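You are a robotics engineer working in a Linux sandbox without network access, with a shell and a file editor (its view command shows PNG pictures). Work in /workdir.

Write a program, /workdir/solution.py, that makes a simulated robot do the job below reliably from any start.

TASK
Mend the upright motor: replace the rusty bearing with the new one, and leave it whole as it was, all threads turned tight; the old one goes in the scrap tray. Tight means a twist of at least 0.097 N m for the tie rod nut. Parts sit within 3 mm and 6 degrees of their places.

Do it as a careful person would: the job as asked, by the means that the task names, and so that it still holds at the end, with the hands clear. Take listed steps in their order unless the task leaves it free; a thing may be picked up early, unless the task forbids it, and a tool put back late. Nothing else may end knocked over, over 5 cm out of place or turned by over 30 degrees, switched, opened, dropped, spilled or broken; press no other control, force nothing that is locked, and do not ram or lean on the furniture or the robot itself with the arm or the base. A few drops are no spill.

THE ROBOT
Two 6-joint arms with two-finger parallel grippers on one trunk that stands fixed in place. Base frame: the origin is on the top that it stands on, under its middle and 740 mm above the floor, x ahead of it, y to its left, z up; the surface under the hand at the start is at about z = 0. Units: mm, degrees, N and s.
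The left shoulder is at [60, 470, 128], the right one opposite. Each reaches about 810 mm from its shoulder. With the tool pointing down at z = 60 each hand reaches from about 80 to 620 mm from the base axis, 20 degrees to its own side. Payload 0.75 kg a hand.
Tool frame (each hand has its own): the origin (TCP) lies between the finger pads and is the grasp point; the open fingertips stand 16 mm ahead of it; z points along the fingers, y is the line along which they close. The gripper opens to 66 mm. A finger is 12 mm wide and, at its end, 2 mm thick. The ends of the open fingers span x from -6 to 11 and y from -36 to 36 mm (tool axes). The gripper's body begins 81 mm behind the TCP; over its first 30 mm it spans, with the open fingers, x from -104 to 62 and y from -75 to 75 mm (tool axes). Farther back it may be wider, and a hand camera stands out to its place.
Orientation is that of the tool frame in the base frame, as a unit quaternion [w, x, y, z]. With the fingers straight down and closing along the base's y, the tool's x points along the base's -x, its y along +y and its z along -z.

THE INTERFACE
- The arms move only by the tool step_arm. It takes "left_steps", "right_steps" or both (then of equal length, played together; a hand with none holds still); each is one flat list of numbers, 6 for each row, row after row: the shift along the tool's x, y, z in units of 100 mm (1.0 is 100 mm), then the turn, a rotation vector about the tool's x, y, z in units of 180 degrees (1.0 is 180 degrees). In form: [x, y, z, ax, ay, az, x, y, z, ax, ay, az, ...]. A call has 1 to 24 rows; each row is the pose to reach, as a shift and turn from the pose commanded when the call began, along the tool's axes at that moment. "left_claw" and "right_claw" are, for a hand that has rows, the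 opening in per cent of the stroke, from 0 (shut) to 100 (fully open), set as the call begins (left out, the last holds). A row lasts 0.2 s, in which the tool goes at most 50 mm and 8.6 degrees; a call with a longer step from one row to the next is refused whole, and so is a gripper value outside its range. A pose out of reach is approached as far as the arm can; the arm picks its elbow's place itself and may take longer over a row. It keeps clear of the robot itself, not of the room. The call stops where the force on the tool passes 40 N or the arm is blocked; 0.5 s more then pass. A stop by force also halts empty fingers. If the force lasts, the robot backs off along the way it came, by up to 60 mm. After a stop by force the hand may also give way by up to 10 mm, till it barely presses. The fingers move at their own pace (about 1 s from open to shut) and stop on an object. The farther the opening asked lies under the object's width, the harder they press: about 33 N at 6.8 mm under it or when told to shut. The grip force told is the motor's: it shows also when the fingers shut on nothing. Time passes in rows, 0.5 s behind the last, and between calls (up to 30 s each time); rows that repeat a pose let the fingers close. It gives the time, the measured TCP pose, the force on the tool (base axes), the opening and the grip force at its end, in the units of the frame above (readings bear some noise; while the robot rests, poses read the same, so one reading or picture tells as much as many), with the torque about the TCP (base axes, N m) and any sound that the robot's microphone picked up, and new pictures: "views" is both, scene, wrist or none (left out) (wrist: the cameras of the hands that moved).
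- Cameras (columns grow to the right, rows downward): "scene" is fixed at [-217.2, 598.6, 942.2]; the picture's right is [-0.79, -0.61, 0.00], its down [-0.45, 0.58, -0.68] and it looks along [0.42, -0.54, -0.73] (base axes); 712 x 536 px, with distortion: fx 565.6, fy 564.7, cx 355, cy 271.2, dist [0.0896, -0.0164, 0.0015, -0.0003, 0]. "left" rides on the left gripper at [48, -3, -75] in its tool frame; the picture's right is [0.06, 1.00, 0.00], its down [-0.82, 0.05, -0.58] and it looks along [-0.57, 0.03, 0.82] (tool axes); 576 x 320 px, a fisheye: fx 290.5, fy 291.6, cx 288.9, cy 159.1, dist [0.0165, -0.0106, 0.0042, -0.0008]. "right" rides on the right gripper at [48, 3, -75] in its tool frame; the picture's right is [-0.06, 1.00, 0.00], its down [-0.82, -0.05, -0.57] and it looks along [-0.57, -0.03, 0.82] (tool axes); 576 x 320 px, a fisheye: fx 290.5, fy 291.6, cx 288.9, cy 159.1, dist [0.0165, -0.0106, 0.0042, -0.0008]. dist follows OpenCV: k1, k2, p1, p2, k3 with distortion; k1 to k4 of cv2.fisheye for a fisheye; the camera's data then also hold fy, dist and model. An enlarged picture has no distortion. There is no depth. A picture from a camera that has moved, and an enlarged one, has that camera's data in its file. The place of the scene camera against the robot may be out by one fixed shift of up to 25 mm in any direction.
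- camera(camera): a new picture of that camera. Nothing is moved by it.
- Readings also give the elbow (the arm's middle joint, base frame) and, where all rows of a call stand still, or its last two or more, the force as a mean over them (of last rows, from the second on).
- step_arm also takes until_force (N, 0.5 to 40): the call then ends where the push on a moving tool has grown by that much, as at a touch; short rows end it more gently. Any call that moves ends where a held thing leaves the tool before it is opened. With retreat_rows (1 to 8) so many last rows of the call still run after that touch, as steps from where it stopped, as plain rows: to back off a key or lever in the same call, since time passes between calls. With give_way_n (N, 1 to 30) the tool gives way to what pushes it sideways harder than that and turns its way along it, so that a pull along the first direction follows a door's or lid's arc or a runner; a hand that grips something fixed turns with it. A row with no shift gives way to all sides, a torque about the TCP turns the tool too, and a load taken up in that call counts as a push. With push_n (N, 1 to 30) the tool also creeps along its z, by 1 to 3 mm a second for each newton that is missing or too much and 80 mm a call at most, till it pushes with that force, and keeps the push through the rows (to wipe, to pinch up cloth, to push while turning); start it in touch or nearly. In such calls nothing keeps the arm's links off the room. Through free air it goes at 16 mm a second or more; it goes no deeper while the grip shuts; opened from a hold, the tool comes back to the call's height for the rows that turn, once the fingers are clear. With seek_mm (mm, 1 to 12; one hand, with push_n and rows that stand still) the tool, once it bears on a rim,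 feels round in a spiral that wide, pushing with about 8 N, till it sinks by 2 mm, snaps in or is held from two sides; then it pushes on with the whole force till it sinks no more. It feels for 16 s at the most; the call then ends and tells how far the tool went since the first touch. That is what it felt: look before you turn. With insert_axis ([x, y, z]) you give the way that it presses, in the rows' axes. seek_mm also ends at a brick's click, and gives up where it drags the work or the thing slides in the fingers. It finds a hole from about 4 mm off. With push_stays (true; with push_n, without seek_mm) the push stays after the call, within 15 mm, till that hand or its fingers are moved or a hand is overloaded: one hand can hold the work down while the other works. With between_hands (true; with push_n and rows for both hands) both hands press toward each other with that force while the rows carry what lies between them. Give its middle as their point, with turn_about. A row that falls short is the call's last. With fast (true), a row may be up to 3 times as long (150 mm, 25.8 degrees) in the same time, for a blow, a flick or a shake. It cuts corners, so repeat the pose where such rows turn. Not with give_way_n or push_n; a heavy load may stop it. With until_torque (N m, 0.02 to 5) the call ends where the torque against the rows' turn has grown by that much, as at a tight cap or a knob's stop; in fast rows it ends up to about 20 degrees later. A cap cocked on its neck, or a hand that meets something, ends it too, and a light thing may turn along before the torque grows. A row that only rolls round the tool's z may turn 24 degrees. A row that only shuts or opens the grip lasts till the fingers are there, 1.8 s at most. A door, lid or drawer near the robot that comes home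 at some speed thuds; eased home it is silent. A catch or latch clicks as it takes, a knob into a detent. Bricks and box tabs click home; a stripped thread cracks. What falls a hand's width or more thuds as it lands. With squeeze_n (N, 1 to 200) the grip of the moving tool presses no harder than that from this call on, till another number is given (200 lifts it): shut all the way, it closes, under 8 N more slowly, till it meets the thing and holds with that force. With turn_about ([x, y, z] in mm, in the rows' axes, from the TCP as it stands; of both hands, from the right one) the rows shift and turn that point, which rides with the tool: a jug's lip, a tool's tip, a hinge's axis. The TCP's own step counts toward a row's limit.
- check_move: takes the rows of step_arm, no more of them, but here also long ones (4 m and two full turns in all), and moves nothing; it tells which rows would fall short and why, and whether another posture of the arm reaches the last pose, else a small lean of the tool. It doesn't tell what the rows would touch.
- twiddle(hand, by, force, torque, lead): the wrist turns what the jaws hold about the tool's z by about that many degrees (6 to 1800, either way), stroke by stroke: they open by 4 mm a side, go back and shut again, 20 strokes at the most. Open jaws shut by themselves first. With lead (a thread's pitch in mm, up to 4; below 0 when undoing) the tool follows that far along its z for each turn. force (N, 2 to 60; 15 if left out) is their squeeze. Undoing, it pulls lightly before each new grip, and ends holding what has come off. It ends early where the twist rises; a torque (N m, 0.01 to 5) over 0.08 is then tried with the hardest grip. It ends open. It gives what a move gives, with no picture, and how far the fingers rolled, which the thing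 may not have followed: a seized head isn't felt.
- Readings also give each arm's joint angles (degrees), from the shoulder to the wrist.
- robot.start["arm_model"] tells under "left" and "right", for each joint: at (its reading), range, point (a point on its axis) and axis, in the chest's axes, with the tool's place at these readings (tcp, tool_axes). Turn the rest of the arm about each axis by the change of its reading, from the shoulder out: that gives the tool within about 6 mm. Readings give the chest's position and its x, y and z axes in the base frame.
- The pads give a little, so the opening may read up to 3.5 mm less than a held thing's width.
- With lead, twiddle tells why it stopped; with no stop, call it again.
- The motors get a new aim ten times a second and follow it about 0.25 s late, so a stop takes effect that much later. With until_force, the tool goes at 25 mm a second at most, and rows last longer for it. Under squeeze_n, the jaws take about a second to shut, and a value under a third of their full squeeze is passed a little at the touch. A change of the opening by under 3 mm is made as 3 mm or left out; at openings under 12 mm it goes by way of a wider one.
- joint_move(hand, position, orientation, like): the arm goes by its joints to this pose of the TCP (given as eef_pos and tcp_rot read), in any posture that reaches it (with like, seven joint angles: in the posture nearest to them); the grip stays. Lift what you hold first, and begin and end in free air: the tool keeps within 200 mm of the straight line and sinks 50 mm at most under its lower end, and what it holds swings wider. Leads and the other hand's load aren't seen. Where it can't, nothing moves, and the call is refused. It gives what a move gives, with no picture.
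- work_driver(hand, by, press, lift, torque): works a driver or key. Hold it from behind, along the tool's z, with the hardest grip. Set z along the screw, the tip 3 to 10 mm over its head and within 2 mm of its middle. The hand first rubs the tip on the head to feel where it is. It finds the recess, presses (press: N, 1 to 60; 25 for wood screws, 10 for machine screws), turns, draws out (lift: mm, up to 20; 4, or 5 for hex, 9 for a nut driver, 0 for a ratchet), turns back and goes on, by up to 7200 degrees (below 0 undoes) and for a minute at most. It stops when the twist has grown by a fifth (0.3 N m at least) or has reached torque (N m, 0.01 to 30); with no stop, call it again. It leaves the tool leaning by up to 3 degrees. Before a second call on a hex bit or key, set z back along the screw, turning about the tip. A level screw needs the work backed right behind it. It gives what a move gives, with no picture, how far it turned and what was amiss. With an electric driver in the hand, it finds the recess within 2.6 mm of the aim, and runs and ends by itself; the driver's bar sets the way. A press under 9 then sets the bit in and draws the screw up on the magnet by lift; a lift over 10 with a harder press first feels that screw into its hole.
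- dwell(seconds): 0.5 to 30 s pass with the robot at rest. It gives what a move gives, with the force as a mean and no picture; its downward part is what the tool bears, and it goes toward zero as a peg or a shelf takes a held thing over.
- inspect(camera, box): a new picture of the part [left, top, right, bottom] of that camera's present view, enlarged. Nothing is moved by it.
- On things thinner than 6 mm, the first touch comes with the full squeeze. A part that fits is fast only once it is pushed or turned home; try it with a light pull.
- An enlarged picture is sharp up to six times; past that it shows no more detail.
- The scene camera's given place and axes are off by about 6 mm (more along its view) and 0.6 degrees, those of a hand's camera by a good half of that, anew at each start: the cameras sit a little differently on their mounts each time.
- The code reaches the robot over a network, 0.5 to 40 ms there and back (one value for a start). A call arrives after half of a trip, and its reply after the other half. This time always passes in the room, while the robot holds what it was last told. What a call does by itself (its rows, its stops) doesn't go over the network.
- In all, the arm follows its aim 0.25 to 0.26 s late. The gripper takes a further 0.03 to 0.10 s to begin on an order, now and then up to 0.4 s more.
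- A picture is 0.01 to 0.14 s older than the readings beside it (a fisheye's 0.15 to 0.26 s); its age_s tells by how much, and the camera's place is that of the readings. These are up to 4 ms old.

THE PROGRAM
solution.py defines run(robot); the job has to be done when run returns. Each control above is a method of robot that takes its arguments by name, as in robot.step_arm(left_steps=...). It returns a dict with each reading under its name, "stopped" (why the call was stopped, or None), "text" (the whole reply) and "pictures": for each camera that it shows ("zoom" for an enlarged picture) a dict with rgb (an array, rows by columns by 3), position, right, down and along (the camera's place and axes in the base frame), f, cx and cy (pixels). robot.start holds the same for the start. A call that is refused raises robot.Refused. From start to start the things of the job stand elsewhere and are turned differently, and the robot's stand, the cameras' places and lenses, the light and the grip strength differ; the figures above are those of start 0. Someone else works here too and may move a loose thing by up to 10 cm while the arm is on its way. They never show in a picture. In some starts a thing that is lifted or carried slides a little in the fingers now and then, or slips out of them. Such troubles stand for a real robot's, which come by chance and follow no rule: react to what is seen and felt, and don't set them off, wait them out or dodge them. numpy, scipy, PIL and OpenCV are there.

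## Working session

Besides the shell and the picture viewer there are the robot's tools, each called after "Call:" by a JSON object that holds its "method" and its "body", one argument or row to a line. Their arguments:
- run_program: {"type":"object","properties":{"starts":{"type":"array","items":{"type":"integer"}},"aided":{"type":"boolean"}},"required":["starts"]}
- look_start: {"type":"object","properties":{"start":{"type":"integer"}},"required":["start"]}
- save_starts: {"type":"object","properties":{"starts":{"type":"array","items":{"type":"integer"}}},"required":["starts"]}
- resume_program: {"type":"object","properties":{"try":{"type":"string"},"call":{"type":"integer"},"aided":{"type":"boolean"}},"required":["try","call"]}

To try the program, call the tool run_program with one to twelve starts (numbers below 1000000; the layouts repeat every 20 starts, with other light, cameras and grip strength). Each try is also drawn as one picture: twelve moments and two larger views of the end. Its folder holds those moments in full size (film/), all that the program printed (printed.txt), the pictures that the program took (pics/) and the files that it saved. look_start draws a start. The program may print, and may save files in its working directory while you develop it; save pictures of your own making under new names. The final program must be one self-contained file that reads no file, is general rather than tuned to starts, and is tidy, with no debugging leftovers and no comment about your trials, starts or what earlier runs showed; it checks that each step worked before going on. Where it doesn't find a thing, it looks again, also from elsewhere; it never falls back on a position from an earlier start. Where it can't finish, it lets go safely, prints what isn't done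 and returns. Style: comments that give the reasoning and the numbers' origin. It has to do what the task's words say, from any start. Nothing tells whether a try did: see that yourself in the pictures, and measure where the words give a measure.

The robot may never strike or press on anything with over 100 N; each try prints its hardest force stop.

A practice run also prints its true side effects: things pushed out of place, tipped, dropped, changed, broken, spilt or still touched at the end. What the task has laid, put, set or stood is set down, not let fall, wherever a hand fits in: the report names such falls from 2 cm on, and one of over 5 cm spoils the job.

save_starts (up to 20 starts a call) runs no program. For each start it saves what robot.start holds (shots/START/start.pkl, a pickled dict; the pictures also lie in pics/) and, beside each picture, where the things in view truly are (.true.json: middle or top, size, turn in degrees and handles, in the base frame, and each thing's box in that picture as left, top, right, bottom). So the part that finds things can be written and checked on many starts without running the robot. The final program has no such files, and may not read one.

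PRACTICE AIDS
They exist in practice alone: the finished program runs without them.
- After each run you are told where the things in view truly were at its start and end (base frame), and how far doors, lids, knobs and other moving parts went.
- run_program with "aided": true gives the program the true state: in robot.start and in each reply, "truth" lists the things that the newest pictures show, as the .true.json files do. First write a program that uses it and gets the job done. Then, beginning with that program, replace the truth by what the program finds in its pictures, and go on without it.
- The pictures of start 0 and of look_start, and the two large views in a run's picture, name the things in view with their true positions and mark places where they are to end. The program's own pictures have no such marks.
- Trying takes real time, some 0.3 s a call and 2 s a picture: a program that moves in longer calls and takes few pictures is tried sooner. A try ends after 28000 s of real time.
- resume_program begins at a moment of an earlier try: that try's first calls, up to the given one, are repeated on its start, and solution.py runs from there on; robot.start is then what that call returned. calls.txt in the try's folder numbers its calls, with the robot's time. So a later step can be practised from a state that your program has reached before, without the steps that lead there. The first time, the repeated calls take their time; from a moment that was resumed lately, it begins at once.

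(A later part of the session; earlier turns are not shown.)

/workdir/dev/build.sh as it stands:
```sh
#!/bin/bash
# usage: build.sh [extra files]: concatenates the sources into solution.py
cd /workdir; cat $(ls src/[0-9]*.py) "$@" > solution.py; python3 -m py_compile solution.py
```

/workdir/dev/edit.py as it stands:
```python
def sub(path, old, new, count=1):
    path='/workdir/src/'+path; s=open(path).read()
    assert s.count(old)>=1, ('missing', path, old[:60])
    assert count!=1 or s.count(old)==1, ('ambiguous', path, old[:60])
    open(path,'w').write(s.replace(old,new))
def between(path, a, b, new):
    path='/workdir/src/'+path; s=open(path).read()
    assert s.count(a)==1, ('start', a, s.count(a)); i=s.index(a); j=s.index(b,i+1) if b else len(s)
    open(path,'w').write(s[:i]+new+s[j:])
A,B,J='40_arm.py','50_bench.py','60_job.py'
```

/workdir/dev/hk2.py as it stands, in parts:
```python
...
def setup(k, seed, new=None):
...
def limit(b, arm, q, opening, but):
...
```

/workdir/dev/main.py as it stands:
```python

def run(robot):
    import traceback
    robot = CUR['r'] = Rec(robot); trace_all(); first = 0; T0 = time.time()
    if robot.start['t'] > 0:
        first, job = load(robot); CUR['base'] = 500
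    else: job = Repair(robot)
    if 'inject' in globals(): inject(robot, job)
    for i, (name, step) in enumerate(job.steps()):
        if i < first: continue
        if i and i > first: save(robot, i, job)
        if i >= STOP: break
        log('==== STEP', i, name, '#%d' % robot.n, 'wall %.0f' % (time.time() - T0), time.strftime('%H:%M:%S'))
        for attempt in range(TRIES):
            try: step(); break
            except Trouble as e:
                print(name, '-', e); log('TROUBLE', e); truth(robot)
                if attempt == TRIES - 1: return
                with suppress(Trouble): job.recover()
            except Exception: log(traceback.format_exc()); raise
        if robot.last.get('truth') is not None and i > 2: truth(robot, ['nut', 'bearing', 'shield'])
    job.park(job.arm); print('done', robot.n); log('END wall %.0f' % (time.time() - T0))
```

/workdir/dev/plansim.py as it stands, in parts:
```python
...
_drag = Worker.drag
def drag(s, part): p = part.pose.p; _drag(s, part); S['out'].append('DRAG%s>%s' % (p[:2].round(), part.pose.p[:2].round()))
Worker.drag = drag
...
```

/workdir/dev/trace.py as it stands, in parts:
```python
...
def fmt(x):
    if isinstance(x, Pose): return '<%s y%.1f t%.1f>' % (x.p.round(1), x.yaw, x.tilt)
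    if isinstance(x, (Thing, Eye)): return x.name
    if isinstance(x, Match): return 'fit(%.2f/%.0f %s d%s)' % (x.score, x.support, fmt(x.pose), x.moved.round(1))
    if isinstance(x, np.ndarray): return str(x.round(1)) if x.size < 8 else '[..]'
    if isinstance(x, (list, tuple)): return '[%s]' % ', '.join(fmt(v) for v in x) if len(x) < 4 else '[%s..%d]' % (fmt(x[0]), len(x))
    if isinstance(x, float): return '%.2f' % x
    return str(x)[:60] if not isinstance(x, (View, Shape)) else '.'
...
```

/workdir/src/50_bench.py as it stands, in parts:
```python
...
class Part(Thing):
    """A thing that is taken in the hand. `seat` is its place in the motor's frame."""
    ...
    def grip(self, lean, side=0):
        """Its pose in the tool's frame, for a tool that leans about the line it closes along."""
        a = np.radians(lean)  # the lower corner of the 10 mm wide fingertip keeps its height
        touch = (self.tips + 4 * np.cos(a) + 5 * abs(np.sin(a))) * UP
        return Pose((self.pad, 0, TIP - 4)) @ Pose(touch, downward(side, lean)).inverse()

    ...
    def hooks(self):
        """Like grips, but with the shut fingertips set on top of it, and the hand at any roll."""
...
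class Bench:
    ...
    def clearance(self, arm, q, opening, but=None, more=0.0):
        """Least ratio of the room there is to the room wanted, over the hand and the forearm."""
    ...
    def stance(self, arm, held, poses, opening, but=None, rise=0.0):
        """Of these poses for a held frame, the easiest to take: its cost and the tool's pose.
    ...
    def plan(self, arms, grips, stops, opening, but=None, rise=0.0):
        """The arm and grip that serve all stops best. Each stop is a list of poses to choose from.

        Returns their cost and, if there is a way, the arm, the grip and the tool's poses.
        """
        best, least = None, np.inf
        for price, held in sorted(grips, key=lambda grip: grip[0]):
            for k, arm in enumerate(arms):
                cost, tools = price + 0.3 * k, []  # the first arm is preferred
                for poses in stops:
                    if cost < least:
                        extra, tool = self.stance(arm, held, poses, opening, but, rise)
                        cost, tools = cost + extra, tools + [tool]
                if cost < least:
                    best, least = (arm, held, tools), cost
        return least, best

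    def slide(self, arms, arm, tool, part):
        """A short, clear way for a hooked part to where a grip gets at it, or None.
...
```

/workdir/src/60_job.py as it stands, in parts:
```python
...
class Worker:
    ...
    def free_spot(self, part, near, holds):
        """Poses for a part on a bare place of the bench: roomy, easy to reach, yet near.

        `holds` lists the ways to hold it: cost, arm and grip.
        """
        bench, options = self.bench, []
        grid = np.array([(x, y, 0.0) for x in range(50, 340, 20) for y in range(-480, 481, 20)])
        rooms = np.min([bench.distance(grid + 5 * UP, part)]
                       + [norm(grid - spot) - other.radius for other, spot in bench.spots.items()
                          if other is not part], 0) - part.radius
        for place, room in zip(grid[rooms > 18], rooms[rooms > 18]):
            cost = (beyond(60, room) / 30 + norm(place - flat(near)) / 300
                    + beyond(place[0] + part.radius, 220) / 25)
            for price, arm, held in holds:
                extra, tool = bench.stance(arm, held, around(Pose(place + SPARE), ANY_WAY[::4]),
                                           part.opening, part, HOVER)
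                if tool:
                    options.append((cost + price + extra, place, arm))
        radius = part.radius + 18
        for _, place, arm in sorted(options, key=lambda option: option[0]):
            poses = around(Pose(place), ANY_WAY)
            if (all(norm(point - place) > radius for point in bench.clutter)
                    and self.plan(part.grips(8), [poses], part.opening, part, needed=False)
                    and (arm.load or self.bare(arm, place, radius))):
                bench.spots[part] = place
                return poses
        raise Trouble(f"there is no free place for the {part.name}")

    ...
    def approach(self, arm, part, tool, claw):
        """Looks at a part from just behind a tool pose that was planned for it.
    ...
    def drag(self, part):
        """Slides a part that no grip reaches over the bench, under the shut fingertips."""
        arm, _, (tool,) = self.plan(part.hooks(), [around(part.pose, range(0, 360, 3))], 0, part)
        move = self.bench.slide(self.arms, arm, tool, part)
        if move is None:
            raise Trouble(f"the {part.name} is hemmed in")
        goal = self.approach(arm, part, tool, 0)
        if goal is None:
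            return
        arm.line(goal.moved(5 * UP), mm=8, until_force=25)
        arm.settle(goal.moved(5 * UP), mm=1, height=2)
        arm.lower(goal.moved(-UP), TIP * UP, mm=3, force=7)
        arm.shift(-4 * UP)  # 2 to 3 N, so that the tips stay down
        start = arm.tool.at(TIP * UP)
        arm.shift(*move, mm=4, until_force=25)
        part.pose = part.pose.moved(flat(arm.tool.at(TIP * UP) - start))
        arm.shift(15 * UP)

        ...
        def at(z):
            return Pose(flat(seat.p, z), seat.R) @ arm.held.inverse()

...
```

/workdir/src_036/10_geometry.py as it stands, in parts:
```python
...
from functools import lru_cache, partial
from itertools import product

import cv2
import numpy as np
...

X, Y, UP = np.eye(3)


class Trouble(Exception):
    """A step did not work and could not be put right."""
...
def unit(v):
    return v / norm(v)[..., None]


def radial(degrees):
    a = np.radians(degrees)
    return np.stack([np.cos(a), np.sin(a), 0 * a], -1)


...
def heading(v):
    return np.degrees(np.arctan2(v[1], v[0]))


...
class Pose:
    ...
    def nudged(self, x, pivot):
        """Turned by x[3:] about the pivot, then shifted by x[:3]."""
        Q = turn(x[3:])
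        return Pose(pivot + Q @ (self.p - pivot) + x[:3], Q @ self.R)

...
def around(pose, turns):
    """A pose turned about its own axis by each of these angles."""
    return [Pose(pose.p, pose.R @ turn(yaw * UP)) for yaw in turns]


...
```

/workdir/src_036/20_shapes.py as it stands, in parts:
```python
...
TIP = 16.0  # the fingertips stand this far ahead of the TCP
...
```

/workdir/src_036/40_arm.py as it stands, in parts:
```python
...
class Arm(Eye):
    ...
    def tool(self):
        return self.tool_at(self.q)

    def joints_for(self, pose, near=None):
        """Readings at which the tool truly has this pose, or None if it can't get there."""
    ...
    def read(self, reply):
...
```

```bash
cd /workdir; cat > /tmp/sl.py <<'EOF'
import sys; seeds = sys.argv[1:]; sys.argv=['x']
exec(open('/workdir/dev/hk2.py').read())
for seed in map(int, seeds):
    job = setup(2, seed); b = job.bench; part = b.new
    arm = [a for a in job.arms if a.name == 'right'][0]
    c, (arm, held, (tool,)) = b.plan([arm], part.hooks(), [around(part.pose, range(0, 360, 3))], 0, part)
    q = arm.joints_for(tool); print('seed', seed, '%.1f' % c, 'tilt %.0f head %.0f' % (tool.tilt, heading(tool.R[:, 2])), q.round(1), tool.at(TIP*UP).round(), limit(b, arm, q, 0, part), 'tray', fmt(b.tray.pose))
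    tips, upward = tool.at(TIP * UP), unit(np.cross(UP, tool.R[:, 2]))
    for yaw in (255, 270, 285):
      for deg in (0, 10, 20):
        out = []
        for k in np.linspace(0, 1, 9)[1:]:
            t = tool.nudged(k * np.r_[130 * radial(float(yaw)), deg * upward], tips); q = arm.joints_for(t)
            out.append('X' if q is None else '%.1f/%.2f' % (q[0], b.clearance(arm, q, 0, part)) + ('' if b.clearance(arm, q, 0, part) > .1 else str(limit(b, arm, q, 0, part))))
        print('   ', yaw, deg, ' '.join(out)[:330])
EOF
python3 /tmp/sl.py 1 8 > /tmp/p1.txt & python3 /tmp/sl.py 4 > /tmp/p2.txt; wait; cat /tmp/p1.txt /tmp/p2.txt
```

```text
Traceback (most recent call last):
  File "/tmp/sl.py", line 6, in <module>
    c, (arm, held, (tool,)) = b.plan([arm], part.hooks(), [around(part.pose, range(0, 360, 3))], 0, part)
                              ~~~~~~^^^^^^^^^^^^^^^^^^^^^^^^^^^^^^^^^^^^^^^^^^^^^^^^^^^^^^^^^^^^^^^^^^^^^
  File "<string>", line 55, in plan
ValueError: call stack is not deep enough
Traceback (most recent call last):
  File "/tmp/sl.py", line 6, in <module>
    c, (arm, held, (tool,)) = b.plan([arm], part.hooks(), [around(part.pose, range(0, 360, 3))], 0, part)
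                              ~~~~~~^^^^^^^^^^^^^^^^^^^^^^^^^^^^^^^^^^^^^^^^^^^^^^^^^^^^^^^^^^^^^^^^^^^^^
  File "<string>", line 55, in plan
ValueError: call stack is not deep enough
```

```bash
cd /workdir; sed -i 's/^for seed in map(int, seeds):/Bench.plan = _plan\nfor seed in map(int, seeds):/' /tmp/sl.py; python3 /tmp/sl.py 1 8 > /tmp/p1.txt & python3 /tmp/sl.py 4 > /tmp/p2.txt; wait; cat /tmp/p1.txt /tmp/p2.txt
```

```text
seed 1 8.0 tilt 50 head 117 [ 75.2  26.4 110.1  89.2  30.9 109.8] [87. 57. 13.] ['top 0.98@[-101.   21.  -94.]', 'motor 0.63@[ 20.  25. -40.]', 'scrap tray 0.58@[ -18.   76. -101.]'] tray <[251. -85.   0.] y-165.0 t0.0>
    255 0 75.2/0.29 75.2/0.29 75.2/0.14 75.2/0.34 75.2/0.54 75.3/0.94 75.3/0.98 75.3/0.98
    255 10 75.5/0.45 75.8/0.38 76.2/0.25 X X X X X
    255 20 75.8/0.61 X X X X X X X
    270 0 74.5/0.29 73.8/-0.04['top 0.98@[-101.   21.  -94.]', 'scrap tray -0.04@[-18.  76. -72.]'] 73.1/-0.02['top 0.98@[-101.   21.  -94.]', 'scrap tray -0.02@[ -0.  76. -72.]'] 72.3/-0.03['top 0.98@[-101.   21.  -94.]', 'scrap tray -0.03@[  0.  76. -72.]'] 71.4/-0.07['top 0.98@[-101.   21.  -94.]', 'scrap tray -0.07@[  0.  76. -72.]'] 
    270 10 74.8/0.45 74.5/-0.02['scrap tray -0.02@[-18.  76. -72.]'] 74.2/0.07['scrap tray 0.07@[-18.  76. -72.]'] 73.8/0.29 73.4/0.41 73.0/0.56 72.6/0.78 72.1/1.03
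    270 20 75.2/0.61 75.2/0.01['scrap tray 0.01@[-18.  76. -72.]'] 75.3/0.10['scrap tray 0.10@[-18.  76. -72.]'] 75.4/0.45 75.5/0.81 75.7/1.17 75.9/1.52 76.1/1.85
    285 0 73.9/0.30 72.6/-0.10['top 0.98@[-101.   21.  -94.]', 'scrap tray -0.10@[-18.  76. -72.]'] 71.2/0.08['top 0.98@[-101.   21.  -94.]', 'scrap tray 0.08@[ -0.  76. -72.]'] 69.7/0.19 68.0/0.19 66.2/0.19 64.3/0.19 62.2/-0.04['top 0.98@[-101.   21.  -94.]', 'scrap tray -0.04@[-18.  76. -72.]']
    285 10 74.3/0.45 73.3/-0.08['scrap tray -0.08@[-18.  76. -72.]'] 72.3/0.17 71.2/0.30 70.1/0.29 68.9/0.29 67.6/0.34 66.3/0.31
    285 20 74.6/0.61 74.0/-0.05['scrap tray -0.05@[-18.  76. -72.]'] 73.4/0.29 72.8/0.42 72.2/0.63 71.7/0.86 71.1/1.10 70.5/1.34
seed 8 7.7 tilt 47 head 117 [ 75.3  25.9 108.7  76.8  27.  119. ] [87. 57. 13.] ['motor 0.57@[ 20.  25. -40.]', 'scrap tray 0.88@[ -18.   76. -101.]'] tray <[251. -85.   0.] y-165.0 t0.0>
    255 0 75.4/0.67 75.4/0.38 75.5/0.19 75.5/0.58 75.6/0.75 75.7/1.08 75.7/1.35 75.8/1.35
    255 10 75.7/0.83 76.1/0.40 X X X X X X
    255 20 76.0/0.98 X X X X X X X
    270 0 74.7/0.67 74.1/-0.02['scrap tray -0.02@[-18.  76. -72.]'] 73.4/0.06['scrap tray 0.06@[-18.  76. -72.]'] 72.7/0.09['scrap tray 0.09@[  0.  76. -72.]'] 71.8/0.09['scrap tray 0.09@[  0.  76. -72.]'] 70.9/0.20 69.9/0.42 68.8/0.61
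    270 10 75.1/0.83 74.8/0.02['scrap tray 0.02@[-18.  76. -72.]'] 74.5/0.08['scrap tray 0.08@[-18.  76. -72.]'] 74.2/0.33 73.9/0.60 73.5/0.84 73.2/1.03 72.8/1.26
    270 20 75.4/0.89 75.5/0.12 75.6/0.37 75.8/0.71 75.9/1.06 76.2/1.41 X X
    285 0 74.2/0.67 72.9/-0.08['scrap tray -0.08@[-18.  76. -72.]'] 71.5/0.09['scrap tray 0.09@[ -0.  76. -72.]'] 70.1/0.23 68.5/0.23 66.8/0.23 64.9/0.23 62.9/-0.06['scrap tray -0.06@[-18.  76. -72.]']
    285 10 74.5/0.83 73.6/-0.05['scrap tray -0.05@[-18.  76. -72.]'] 72.6/0.29 71.6/0.30 70.6/0.36 69.5/0.45 68.3/0.56 67.0/0.62
    285 20 74.8/0.86 74.3/0.10['scrap tray 0.10@[-18.  76. -72.]'] 73.8/0.45 73.3/0.67 72.7/0.91 72.2/1.15 71.7/1.39 71.2/1.63
seed 4 9.9 tilt 53 head 120 [ 74.7  28.6 108.1  89.7  33.7 107.7] [88. 58. 13.] ['top 0.57@[-101.   21.  -94.]', 'motor 0.27@[ 18.  76. -72.]', 'scrap tray 0.66@[ -18.   76. -101.]'] tray <[251. -85.   0.] y-165.0 t0.0>
    255 0 74.7/-0.09['top 0.57@[-101.   21.  -94.]', 'scrap tray -0.09@[ -18.   76. -101.]'] 74.7/0.07['top 0.57@[-101.   21.  -94.]', 'scrap tray 0.07@[ -18.   76. -101.]'] 74.7/0.05['top 0.57@[-101.   21.  -94.]', 'scrap tray 0.05@[ -18.   76. -101.]'] 74.6/0.07['top 0.57@[-101.   21.  -94.]', 'scrap tray 0.07@[ 18.  76. -72.]'] 74.6/0.
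    255 10 75.0/0.07['top 0.74@[-101.   21.  -94.]', 'scrap tray 0.07@[ -18.   76. -101.]'] 75.3/0.24 75.7/0.19 76.1/0.28 X X X X
    255 20 75.3/0.23 76.0/0.37 X X X X X X
    270 0 74.0/-0.09['top 0.57@[-101.   21.  -94.]', 'scrap tray -0.09@[ -18.   76. -101.]'] 73.4/0.15 72.6/-0.12['top 0.57@[-101.   21.  -94.]', 'scrap tray -0.12@[  0.  76. -72.]'] 71.8/-0.04['top 0.57@[-101.   21.  -94.]', 'scrap tray -0.04@[-18.  76. -72.]'] 70.9/-0.09['top 0.57@[-101.   21.  -94.]', 'scrap tray -0.09@[ -18.   76. -10
    270 10 74.4/0.07['top 0.74@[-101.   21.  -94.]', 'scrap tray 0.07@[ -18.   76. -101.]'] 74.0/0.16 73.6/-0.08['scrap tray -0.08@[ -0.  76. -72.]'] 73.3/-0.03['scrap tray -0.03@[-18.  76. -72.]'] 72.9/0.12 72.4/0.24 72.0/0.39 71.5/0.61
    270 20 74.7/0.23 74.7/0.18 74.7/-0.08['scrap tray -0.08@[-18.  76. -72.]'] 74.8/0.00['scrap tray 0.00@[-18.  76. -72.]'] 74.9/0.36 75.1/0.72 75.3/1.08 75.6/1.44
    285 0 73.5/-0.09['top 0.57@[-101.   21.  -94.]', 'motor 0.91@[ 28.  27. -54.]', 'scrap tray -0.09@[ -18.   76. -101.]'] 72.2/0.09['top 0.57@[-101.   21.  -94.]', 'scrap tray 0.09@[-18.  76. -72.]'] 70.8/-0.13['top 0.57@[-101.   21.  -94.]', 'scrap tray -0.13@[-18.  57. -72.]'] 69.3/-0.13['top 0.57@[-101.   21.  -94.]', 'scrap tray -0.
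    285 10 73.8/0.07['top 0.74@[-101.   21.  -94.]', 'motor 0.93@[ 28.  27. -54.]', 'scrap tray 0.07@[ -18.   76. -101.]'] 72.8/0.10['top 0.91@[-101.   21.  -94.]', 'scrap tray 0.10@[-18.  76. -72.]'] 71.8/-0.12['scrap tray -0.12@[  0.  76. -72.]'] 70.8/0.03['scrap tray 0.03@[-18.  57. -72.]'] 69.6/0.15 68.4/0.27 67.2/0.39 65.8/0.00['scrap
    285 20 74.1/0.23 73.5/0.12 72.9/0.24 72.3/0.51 71.8/0.66 71.2/0.78 70.6/0.96 70.0/1.07
```

```bash
cd /workdir; cat > /tmp/e4.py <<'EOF'
exec(open('/workdir/dev/edit.py').read())
between(J, '''        arm, _, (tool,) = self.plan(part.hooks(), [around(part.pose, range(0, 360, 3))], 0, part)
''', '''        goal = self.approach(arm, part, tool, 0)
''', '''        hooks, poses = [], around(part.pose, range(0, 360, 3))
        for (price, held), arm in product(part.hooks(), self.arms):
            cost, tool = self.bench.stance(arm, held, poses, 0, part)
            hooks += [(price + cost, arm, tool)] if tool else []
        for _, arm, tool in sorted(hooks, key=by_cost)[:30]:
            move = self.bench.slide(self.arms, arm, tool, part)
            if move:
                break
        else:
            raise Trouble(f"the {part.name} is hemmed in")
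''')
sub(J, 'sorted(options, key=lambda option: option[0])', 'sorted(options, key=by_cost)')
sub(B, 'sorted(grips, key=lambda grip: grip[0])', 'sorted(grips, key=by_cost)')
sub('10_geometry.py', '''from itertools import product
''', '''from itertools import product
from operator import itemgetter
''')
sub('10_geometry.py', '''X, Y, UP = np.eye(3)
''', '''X, Y, UP = np.eye(3)
by_cost = itemgetter(0)  # options are tuples that begin with their cost
''')
EOF
python3 /tmp/e4.py; sed -i "s/_drag(s, part); S\['out'\]/t0 = time.process_time(); _drag(s, part); S['out'].append('%.0fs' % (time.process_time() - t0)); S['out']/" dev/plansim.py;  (for s in 1 2 ; do python3 dev/plansim.py $s 2 2>&1 | cut -c1-700; done > /tmp/p1.txt) & (for s in 4 8; do python3 dev/plansim.py $s 2 2>&1 | cut -c1-700; done > /tmp/p2.txt); wait; cat /tmp/p1.txt /tmp/p2.txt
```

```text
 2 ok leaf(136, 'take the second nut off', array([250., 320.,  17.])) cpu105 | end:l0/0.1 end:r16/1.3 bare[150 280] fir:l0/0.0 bare[230 360] sec:l0/0.0 bare[250 320] end:l0/0.1 end:r16/1.3 bare[150 280] end:l0/0.1 rus:l4/1.2 new:- new:- new:- 90s DRAG[82. 72.]>[ 82. -79.] new:r24/1.4 new:l0/0.0 end:l0/0.1 fir:l0/0.2 fir:l0/0.0 sec:l4/0.4 sec:l0/0.0
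 2 ok leaf(136, 'take the second nut off', array([250., 320.,  17.])) cpu105 | end:l0/0.1 end:r16/1.3 bare[150 280] fir:l0/0.0 bare[230 360] sec:l0/0.0 bare[250 320] end:l0/0.1 end:r16/1.3 bare[150 280] end:l0/0.1 rus:l4/1.2 new:- new:- new:- 90s DRAG[82. 72.]>[ 81. -78.] new:r24/1.4 new:l0/0.0 end:l0/0.1 fir:l0/0.2 fir:l0/0.0 sec:l4/0.4 sec:l0/0.0
 2 ok leaf(136, 'take the second nut off', array([250., 320.,  17.])) cpu100 | end:l0/0.1 end:r20/1.5 bare[150 280] fir:l0/0.0 bare[230 360] sec:l0/0.0 bare[250 320] end:l0/0.1 end:r20/1.5 bare[150 280] end:l0/0.1 rus:l4/1.2 new:- new:- new:- 85s DRAG[82. 72.]>[ 82. -80.] new:r24/1.7 new:l0/0.0 end:l0/0.1 fir:l0/0.2 fir:l0/0.0 sec:l4/0.4 sec:l0/0.0
 2 ok leaf(136, 'take the second nut off', array([250., 320.,  17.])) cpu108 | end:l0/0.1 end:r16/1.3 bare[150 280] fir:l0/0.0 bare[230 360] sec:l0/0.0 bare[250 320] end:l0/0.1 end:r16/1.3 bare[150 280] end:l0/0.1 rus:l8/1.2 new:- new:- new:- 92s DRAG[82. 72.]>[ 82. -58.] new:r24/1.4 new:l0/0.0 end:l0/0.1 fir:l0/0.2 fir:l0/0.0 sec:l4/0.4 sec:l0/0.0
```

```bash
cd /workdir; grep -n CHECKPOINT runs/035_start2/log.txt; cat > dev/opt.py <<'EOF'
STOP, TRIES = 9, 3
_hooks = Part.hooks
Part.hooks = lambda s: [h for h in _hooks(s) if h[0] > 2.7]
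EOF
dev/build.sh dev/harness.py dev/trace.py dev/opt.py dev/main.py; (python3 dev/plansim.py 2 1 2>&1 | cut -c1-900 > /tmp/p1.txt &) 
```

```text
43:CHECKPOINT 1 call 49 t 86.3
52:CHECKPOINT 2 call 52 t 88.4
63:CHECKPOINT 3 call 57 t 90.6
76:CHECKPOINT 4 call 69 t 119.7
147:CHECKPOINT 5 call 158 t 255.6
218:CHECKPOINT 6 call 260 t 400.4
250:CHECKPOINT 7 call 289 t 456.3
286:CHECKPOINT 8 call 316 t 498.6
379:CHECKPOINT 9 call 423 t 683.7
411:CHECKPOINT 10 call 470 t 744.5
545:CHECKPOINT 11 call 641 t 943.9
```

Call:
{"method": "resume_program", "body": {
  "try": "035_start2",
  "call": 316,
  "aided": true
}}

```text
start 2: the program ran to its end; ended at 1247 s after 257 calls; force stops 0; side effects: none; picture: runs/037_start2/film.png
truly, at the start (base frame, mm): ribbed end shield middle [200.0, 100.0, 139.0], turned -90.0 degrees; new bearing middle [82.0, 72.0, 6.0], turned 79.0 degrees; tie rod nut middle [200.0, 168.0, 142.0], turned -90.0 degrees; tie rod nut middle [200.0, 32.0, 142.0], turned -90.0 degrees; scrap tray top [251.0, -85.0, 4.0], turned -165.0 degrees; leaflet middle [510.0, 430.0, 133.0], turned -90.0 degrees
truly, at the end (base frame, mm): ribbed end shield middle [87.0, -220.0, 14.0], turned -1.0 degrees; new bearing middle [77.0, 156.0, 6.0], turned 86.0 degrees; tie rod nut middle [249.0, 400.0, 6.0], turned -105.0 degrees; tie rod nut middle [126.0, 221.0, 6.0], turned -151.0 degrees; rusty bearing middle [227.0, -104.0, 10.0], turned -160.0 degrees; scrap tray top [256.0, -94.0, 4.0], turned -159.0 degrees; scrap tray middle [256.0, -94.0, 16.0], turned -159.0 degrees; leaflet middle [510.0, 430.0, 133.0], turned -90.0 degrees
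put the new bearing on - the new bearing can't be got hold of
put the new bearing on - the new bearing can't be got hold of
put the new bearing on - the new bearing can't be got hold of
```

```bash
cd /workdir; cat /tmp/p1.txt; cut -c1-250 runs/037_start2/log.txt | head -120
```

```text
 1 ok leaf(15, 'put the new bearing on', array([186.,  60.,  51.])) cpu20 | end:r0/0.1 end:l20/1.6 bare[130 160] fir:l0/0.1 bare[210  40] sec:r0/0.3 bare[ 130 -240] end:r0/0.1 end:l20/1.6 bare[130 180] end:l20/1.6 rus:r4/0.4 new:- new:r36/5.2 new:- bare[150  60] new:r36/11.9 new:r16/0.7 new:r0/0.0 end:l20/1.9 fir:l4/0.1 fir:l0/0.1 sec:r0/0.3 sec:r0/0.0
RESUMED /workdir/runs/035_start2/ck_498.6_222.pkl 8
==== STEP 8 put the new bearing on #316 wall 0 21:42:11
> find(new bearing)  #316
> take(new bearing, [<[204.7 100.3 135. ] y0.5 t0.0>..24])  #316
 > find(new bearing)  #316
 > put_aside(new bearing)  #316
  > drag(new bearing)  #316
   slide([left, right], right, <[91.9 51.4 28.3] y36.7 t50.0>, new bearing) -> [[  -0. -150.    0.], [-8.9 -4.5  0. ]]  (0c 3.6s)
    travel(left, <[285.  437.2 310. ] y180.0 t0.0>) -> None q[  8.3 -22.9  96.1   0.  106.3   3.5] lag[-0.13 -0.28 -0.69 -0.12  0.13  0.28] F[-3.  0. -3.] w65.8 tip[286.2 437.7 298.6] (2c 0.1s)
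   travel(right, <[107.5  20.7  57.3] y36.7 t50.0>) -> None q[ 71.3  18.6 114.2  79.9  35.7 146.2] lag[-0.14 -0.22  0.15  1.07 -0.24 -0.75] F[-0.  2.  3.] w0.0 tip[102.1  31.4  48.4] (4c 0.2s)
   check(right, new bearing) -> True <[84.7 73.1  1.1] y-0.0 t0.0> fit(0.47/110 <[84.7 73.1  1.1] y-0.0 t0.9> d[ 2.4 -3.6 -4.4  0.8  0.3  0. ]) v501 (2c 0.3s)
   settle(<[94.2 47.9 28.9] y36.7 t50.0>) -> True gap[ 0.29 -0.54 -0.49  0.09 -0.47 -0.02] (3c 0.0s)
   lower(<[94.2 47.9 22.9] y36.7 t50.0>, [ 0.  0. 16.]) -> None q[ 74.3  26.4 109.4  86.2  33.2 142.4] lag[ 0.22 -0.46 -0.51  0.31  0.12 -0.25] F[-1. -5.  2.] w0.0 tip[89.3 59.2 13. ] (2c 0.0s)
   shift([-0. -0. -4.]) -> None q[ 74.3  26.6 109.4  86.9  33.3 142. ] lag[ 0.21 -0.07 -0.4   0.56 -0.02 -0.95] F[-1. -6.  6.] w0.0 tip[88.9 60.  12.9] (1c 0.0s)
   shift([  -0. -150.    0.], [-8.9 -4.5  0. ]) -> None q[ 69.9   7.  136.5  78.3  31.  142. ] lag[-0.1  -1.27  0.07 -0.13  0.18  0.24] F[ 2.  5. -4.] w0.0 tip[ 87.7 -88.7  10.1] (2c 0.0s)
   shift([ 0.  0. 15.]) -> None q[ 69.9   4.1 136.5  72.5  31.7 148.6] lag[-0.11 -1.03 -0.68  0.39  0.32 -0.15] F[-0.  0. -4.] w0.0 tip[ 86.9 -92.7  22.7] (1c 0.0s)
 > find(new bearing)  #332
 > grasp(new bearing, right, <[ 90.2 -77.4  19.8] y165.0 t20.0>)  #332
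  travel(right, <[105.  -81.4  62.1] y165.0 t20.0>) -> None q[ 72.9  13.3 107.7  24.3  63.1  78.2] lag[ 0.34 -0.19 -1.27 -0.19  0.34 -0.1 ] F[-2. -6.  0.] w52.0 tip[ 98.  -79.9  47.1] (1c 0.0s)
   > spot(right, new bearing, [ 83.5 -75.6   1.1])  #335
    candidates(., [ -46.5 -205.6], [213.5  54.4], 0.00) -> [[207.  -71.2   0. ]..9] [207. -71.] [  63. -187.] [183. -79.] [127.  23.] [213. -94.] v502 (0c 0.0s)
    match_found(., [207.  -71.2   0. ]) -> fit(0.07/15 <[210.2 -71.6   3.5] y-0.0 t1.0> d[ 3.3 -0.5  3.5  0.9  0.5  0. ]) new bearing v503 (0c 0.2s)
    match_found(., [99.3 31.5  0. ]) -> fit(0.03/8 <[105.   29.5   0.5] y-0.0 t0.3> d[ 5.8 -2.   0.5  0.3  0.1 -0. ]) new bearing v504 (0c 0.2s)
    match_found(., [82.8 54.3  0. ]) -> fit(0.13/31 <[80.9 59.6  3.4] y-0.0 t1.1> d[-1.9  5.4  3.4 -1.  -0.2  0. ]) new bearing v505 (0c 0.2s)
    match_found(., [  28.3 -184.     0. ]) -> fit(0.04/9 <[  30.7 -185.6    0.3] y0.0 t0.0> d[ 2.4 -1.6  0.3 -0.  -0.   0. ]) new bearing v506 (0c 0.2s)
  check(right, new bearing) -> False None fit(0.04/9 <[  30.7 -185.6    0.3] y0.0 t0.0> d[ 2.4 -1.6  0.3 -0.  -0.   0. ]) v507 (7c 1.2s)
 < grasp -> False  (8c 1.2s)
 > find(new bearing)  #340
  > search(new bearing)  #340
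   travel(right, <[ 168.4 -205.9  191.5] y-60.0 t5.0>) -> None q[ 69.7 -11.9 109.6  -2.8  87.1 -47.7] lag[-0.11 -0.95 -0.07 -0.23  0.02 -0.11] F[1. 6. 2.] w66.0 tip[ 168.4 -207.3  176.2] (2c 0.1s)
   > spot(right, new bearing)  #342
    candidates(., [-50, -520], [520, 520], 0.00) -> [[84.4 70.7  0. ]..27] [84. 71.] [  56. -237.] [ 228. -105.] [193. -61.] [338. -95.] v508 (0c 0.1s)
    match_found(., [84.4 70.7  0. ]) -> fit(0.56/134 <[82.4 70.9  0.6] y0.0 t0.2> d[-2.   0.1  0.6  0.1 -0.2 -0. ]) new bearing v509 (0c 0.2s)
   < spot -> fit(0.56/134 <[82.4 70.9  0.6] y0.0 t0.2> d[-2.   0.1  0.6  0.1 -0.2 -0. ])  (3c 0.4s)
  < search -> [right, fit(0.56/134 <[82.4 70.9  0.6] y0.0 t0.2> d[-2.   0.1  0.6  0.1 -0.2 -0. ])]  (5c 0.5s)
 > put_aside(new bearing)  #345
  > drag(new bearing)  #345
   slide([left, right], right, <[92.8 45.7 24.3] y61.3 t47.0>, new bearing) -> [[  28.5 -106.3    0. ], [-17.8  -9.1   0. ]]  (0c 4.1s)
   travel(right, <[107.7  16.4  55. ] y61.3 t47.0>) -> None q[ 71.8  18.3 113.7  73.7  34.6 122.8] lag[ 0.18 -0.25  0.09  0.82 -0.11 -0.82] F[1. 1. 3.] w0.0 tip[103.4  26.7  43.3] (2c 0.1s)
   check(right, new bearing) -> True <[82.8 72.1  1.3] y-0.0 t0.0> fit(0.48/112 <[82.8 72.1  1.3] y-0.0 t0.7> d[0.4 1.2 0.7 0.7 0.  0. ]) v510 (2c 0.3s)
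   settle(<[93.2 46.9 30.1] y61.3 t47.0>) -> True gap[ 0.03  0.45  1.57  0.09  0.08 -0.61] (3c 0.0s)
   lower(<[93.2 46.9 24.1] y61.3 t47.0>, [ 0.  0. 16.]) -> None q[ 75.   25.7 109.1  80.9  31.9 117.3] lag[-0.1  -0.32 -0.17  0.37  0.02 -0.03] F[-1. -0.  2.] w0.0 tip[88.1 56.5 13. ] (5c 0.0s)
   shift([-0. -0. -4.]) -> None q[ 75.   26.1 109.1  82.1  32.  116.3] lag[-0.1  -0.14 -0.08  0.12 -0.11 -0.18] F[0. 0. 4.] w0.0 tip[87.9 57.5 11.5] (1c 0.0s)
   shift([  28.5 -106.3    0. ], [-17.8  -9.1   0. ]) -> None q[ 72.3  14.  119.5  40.5  33.9 151. ] lag[-0.12 -1.6   0.15 -0.11 -0.13  0.32] F[ 2.  6. -4.] w0.0 tip[115.7 -46.8   6.1] (2c 0.0s)
   shift([ 0.  0. 15.]) -> None q[ 72.3  11.9 119.7  38.   35.9 154.1] lag[-0.13 -1.44 -0.86 -0.14 -0.03  0.3 ] F[ 0.  1. -5.] w0.0 tip[113.9 -52.   17.2] (1c 0.0s)
 > find(new bearing)  #362
 > grasp(new bearing, right, <[115.5 -37.1  20. ] y135.0 t20.0>)  #362
  travel(right, <[126.4 -47.9  62.3] y135.0 t20.0>) -> None q[ 72.5  14.  106.5  24.   53.7 106.8] lag[ 0.38 -0.33 -1.08 -0.07  0.19 -0.37] F[-2. -6. -0.] w52.0 tip[121.2 -43.8  47.8] (1c 0.0s)
   > spot(right, new bearing, [110.6 -32.2   1.3])  #365
    candidates(., [ -19.4 -162.2], [240.6  97.8], 0.00) -> [[ 232.9 -103.8    0. ]..6] [ 233. -104.] [129.  25.] [167.  36.] [144.  53.] [189. -68.] v511 (0c 0.0s)
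  check(right, new bearing) -> False None fit(0.00/0 <[110.6 -32.2   1.3] y-0.0 t0.0> d[0. 0. 0. 0. 0. 0.]) v512 (3c 0.3s)
 < grasp -> False  (4c 0.4s)
 > find(new bearing)  #366
  > search(new bearing)  #366
   travel(right, <[219.2 -85.2 215.6] y-30.0 t15.0>) -> None q[ 74.   12.4  76.9 -13.6  95.8 -74.2] lag[ 0.32 -0.24 -1.2  -0.18  0.27 -0.34] F[-2. -9. -3.] w66.0 tip[222.  -87.7 200.6] (2c 0.1s)
   > spot(right, new bearing)  #368
    candidates(., [-50, -520], [520, 520], 0.00) -> [[84.4 72.   0. ]..28] [84. 72.] [ 233. -103.] [277.  28.] [131.  26.] [ 163. -217.] v513 (0c 0.1s)
    match_found(., [84.4 72.   0. ]) -> fit(0.68/162 <[82.6 71.5  0.8] y-0.0 t0.2> d[-1.8 -0.5  0.8 -0.2  0.1  0. ]) new bearing v514 (0c 0.3s)
   < spot -> fit(0.68/162 <[82.6 71.5  0.8] y-0.0 t0.2> d[-1.8 -0.5  0.8 -0.2  0.1  0. ])  (3c 0.5s)
  < search -> [right, fit(0.68/162 <[82.6 71.5  0.8] y-0.0 t0.2> d[-1.8 -0.5  0.8 -0.2  0.1  0. ])]  (5c 0.6s)
 > put_aside(new bearing)  #371
  > drag(new bearing)  #371
   slide([left, right], right, <[91.9 46.8 24.2] y37.3 t47.0>, new bearing) -> [[  -0. -150.    0.], [-8.9 -4.5  0. ]]  (0c 3.3s)
   travel(right, <[106.8  17.5  54.9] y37.3 t47.0>) -> None q[ 71.9  18.4 113.6  74.   34.7 152.4] lag[ 0.23 -0.28 -0.01  0.52 -0.28 -0.32] F[1. 1. 4.] w0.0 tip[101.8  27.6  43.6] (3c 0.2s)
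   check(right, new bearing) -> True <[82.5 73.   1.3] y-0.0 t0.0> fit(0.48/112 <[82.5 73.   1.3] y-0.0 t0.8> d[-0.1  1.5  0.5  0.7  0.2  0. ]) v515 (2c 0.3s)
   settle(<[91.8 48.3 29.7] y37.3 t47.0>) -> True gap[ 0.17 -0.88  1.27  0.02  0.81 -0.25] (2c 0.0s)
   lower(<[91.8 48.3 23.7] y37.3 t47.0>, [ 0.  0. 16.]) -> None q[ 75.7  26.  108.   78.1  31.1 150.7] lag[ 0.21 -0.27 -0.57 -0.39 -0.18  0.42] F[-0. -4.  5.] w0.0 tip[86.2 60.1 12.7] (3c 0.0s)
   shift([-0. -0. -4.]) -> None q[ 75.7  26.1 107.8  78.5  30.9 150.5] lag[ 0.15  0.11 -0.31  0.2  -0.06 -0.55] F[-0. -5.  8.] w0.0 tip[86.6 61.6 12.7] (1c 0.0s)
   shift([  -0. -150.    0.], [-8.9 -4.5  0. ]) -> None q[ 72.5   6.8 134.8  68.9  28.7 152.6] lag[-0.39 -1.32  0.24  0.37 -0.05 -0.34] F[ 1.  6. -4.] w0.0 tip[ 83.3 -87.8   7.5] (2c 0.1s)
   shift([ 0.  0. 15.]) -> None q[ 72.4   4.1 134.9  63.6  29.8 158.7] lag[-0.33 -1.15 -0.56  0.26  0.15 -0.24] F[ 0.  2. -4.] w0.0 tip[ 83.  -91.5  20. ] (1c 0.0s)
 > find(new bearing)  #386
 > grasp(new bearing, right, <[ 86.6 -78.4  19.7] y165.0 t24.0>)  #386
  travel(right, <[104.2 -83.1  60.8] y165.0 t24.0>) -> None q[ 70.9  13.9 108.   28.1  64.3  74.4] lag[ 0.5  -0.22 -1.06 -0.01 -0.07 -0.17] F[-3. -6.  0.] w52.2 tip[ 98.6 -81.8  46.7] (1c 0.1s)
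   > spot(right, new bearing, [ 79.2 -76.4   1.3])  #389
    candidates(., [ -50.8 -206.4], [209.2  53.6], 0.00) -> [[185.  -80.9   0. ]..5] [185. -81.] [  63. -185.] [208. -75.] [128.  23.] [101.  33.] v516 (0c 0.0s)
    match_found(., [207.8 -74.5   0. ]) -> fit(0.06/15 <[210.4 -75.3   3.7] y-0.0 t1.0> d[ 2.6 -0.7  3.7 -0.9 -0.5  0. ]) new bearing v517 (0c 0.3s)
    match_found(., [101.3  33.2   0. ]) -> fit(0.03/8 <[108.8  32.5   0.6] y-0.0 t0.1> d[ 7.5 -0.7  0.6  0.   0.1 -0. ]) new bearing v518 (0c 0.3s)
  check(right, new bearing) -> False None fit(0.03/8 <[108.8  32.5   0.6] y-0.0 t0.1> d[ 7.5 -0.7  0.6  0.   0.1 -0. ]) v519 (5c 1.0s)
 < grasp -> False  (6c 1.0s)
 > find(new bearing)  #392
  > search(new bearing)  #392
   travel(right, <[ 164.1 -206.7  191.5] y-60.0 t5.0>) -> None q[ 70.5 -12.1 109.8  -3.   86.9 -46.6] lag[ 0.2  -1.13  0.2  -0.09 -0.01 -0.27] F[2. 6. 1.] w66.0 tip[ 165.4 -206.3  176.5] (2c 0.1s)
   > spot(right, new bearing)  #394
    candidates(., [-50, -520], [520, 520], 0.00) -> [[83.1 72.   0. ]..29] [83. 72.] [ 230. -108.] [  55. -239.] [340. -97.] [195. -65.] v520 (0c 0.1s)
    match_found(., [83.1 72.   0. ]) -> fit(0.59/140 <[82.4 71.7  0.5] y-0.0 t0.2> d[-0.7 -0.3  0.5  0.1 -0.1 -0. ]) new bearing v521 (0c 0.3s)
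   < spot -> fit(0.59/140 <[82.4 71.7  0.5] y-0.0 t0.2> d[-0.7 -0.3  0.5  0.1 -0.1 -0. ])  (3c 0.4s)
  < search -> [right, fit(0.59/140 <[82.4 71.7  0.5] y-0.0 t0.2> d[-0.7 -0.3  0.5  0.1 -0.1 -0. ])]  (5c 0.5s)
 > put_aside(new bearing)  #397
  > drag(new bearing)  #397
   slide([left, right], right, <[91.7 47.  23.9] y37.3 t47.0>, new bearing) -> [[  -0. -150.    0.], [-8.9 -4.5  0. ]]  (0c 2.7s)
   travel(right, <[106.6  17.7  54.6] y37.3 t47.0>) -> None q[ 72.   18.2 113.8  73.7  34.3 152.9] lag[ 0.2  -0.09 -0.1   0.84 -0.03 -0.72] F[1. 2. 3.] w0.0 tip[102.   26.6  43. ] (2c 0.1s)
    > spot(right, new bearing, [82.4 71.7  0.5])  #401
     candidates(., [-47.6 -58.3], [212.4 201.7], 0.00) -> [[132.4  29.2   0. ], [ 67.7 152.1   0. ], [ 79.2 125.5   0. ]] [132.  29.] [ 68. 152.] [ 79. 126.] v522 (0c 0.0s)
   check(right, new bearing) -> False None fit(0.00/0 <[82.5 71.8  0.5] y-0.0 t0.0> d[ 0.1  0.1  0.  -0.   0.  -0. ]) v523 (3c 0.3s)
! take: the new bearing can't be got hold of
TROUBLE the new bearing can't be got hold of
   TRUE ribbed end shield [87.0, -220.0, 14.0] [156.0, 112.0, 28.0] yaw -1.0 tilt 0
   TRUE new bearing [68.0, 148.0, 6.0] [35.0, 35.0, 11.0] yaw 88.0 tilt 0
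   TRUE tie rod nut [249.0, 400.0, 6.0] [15.0, 13.0, 11.0] yaw -105.0 tilt 0
   TRUE tie rod nut [126.0, 221.0, 6.0] [15.0, 13.0, 11.0] yaw -151.0 tilt 0
   TRUE rusty bearing [227.0, -104.0, 10.0] [35.0, 35.0, 11.0] yaw -160.0 tilt 0
   TRUE scrap tray None [128.0, 88.0] yaw -159.0 tilt None
   TRUE scrap tray [256.0, -94.0, 16.0] [140.0, 100.0, 32.0] yaw -159.0 tilt 0
   TRUE leaflet [510.0, 430.0, 133.0] [420.0, 193.0, 265.0] yaw -90.0 tilt 0
> recover()  #403
> find(new bearing)  #407
 > search(new bearing)  #407
  travel(right, <[221.    1.3 191.5] y-30.0 t5.0>) -> None q[ 72.9  29.6  53.5  -3.8  99.4 -75.6] lag[ 0.32 -0.43 -1.01 -0.29  0.05 -0.14] F[ -4. -12.  -5.] w66.0 tip[219.    1.2 177.9] (3c 0.1s)
  > spot(right, new bearing)  #410
   candidates(., [-50, -520], [520, 520], 0.00) -> [[132.5  28.9   0. ]..36] [133.  29.] [  31. -218.] [129. 144.] [135.  62.] [158.  95.] v524 (0c 0.1s)
   match_found(., [-44.9 387.6   0. ]) -> fit(0.06/13 <[-42.8 390.1   1.7] y0.0 t0.3> d[ 2.2  2.4  1.7  0.1  0.2 -0. ]) new bearing v525 (0c 0.3s)
   match_found(., [ 52.7 231.7   0. ]) -> fit(0.08/19 <[ 58.8 232.5  -3.2] y-0.0 t0.9> d[ 6.2  0.8 -3.2 -0.1  0.9 -0. ]) new bearing v526 (0c 0.2s)
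   match_found(., [443.1 260.9   0. ]) -> fit(0.15/35 <[442.6 261.3  -0.8] y-0.2 t0.5> d[-0.5  0.5 -0.8 -0.5 -0.1 -0. ]) new bearing v527 (0c 0.3s)
  > spot(scene, new bearing)  #415
   candidates(., [-50, -520], [520, 520], 0.00) -> [[130.  175.9   0. ]..90] [130. 176.] [ 239. -108.] [ 75. 146.] [310.  -5.] [461.  56.] v528 (0c 0.1s)
   match_found(., [ 75.5 145.5   0. ]) -> fit(0.50/120 <[ 73.3 146.2  -2. ] y0.0 t0.7> d[-2.1  0.7 -2.   0.5  0.5 -0. ]) new bearing v529 (0c 0.3s)
  < spot -> fit(0.50/120 <[ 73.3 146.2  -2. ] y0.0 t0.7> d[-2.1  0.7 -2.   0.5  0.5 -0. ])  (2c 0.5s)
 < search -> [scene, fit(0.50/120 <[ 73.3 146.2  -2. ] y0.0 t0.7> d[-2.1  0.7 -2.   0.5  0.5 -0. ])]  (10c 1.6s)
> take(new bearing, [<[204.7 100.3 135. ] y0.5 t0.0>..24])  #417
 > find(new bearing)  #417
```

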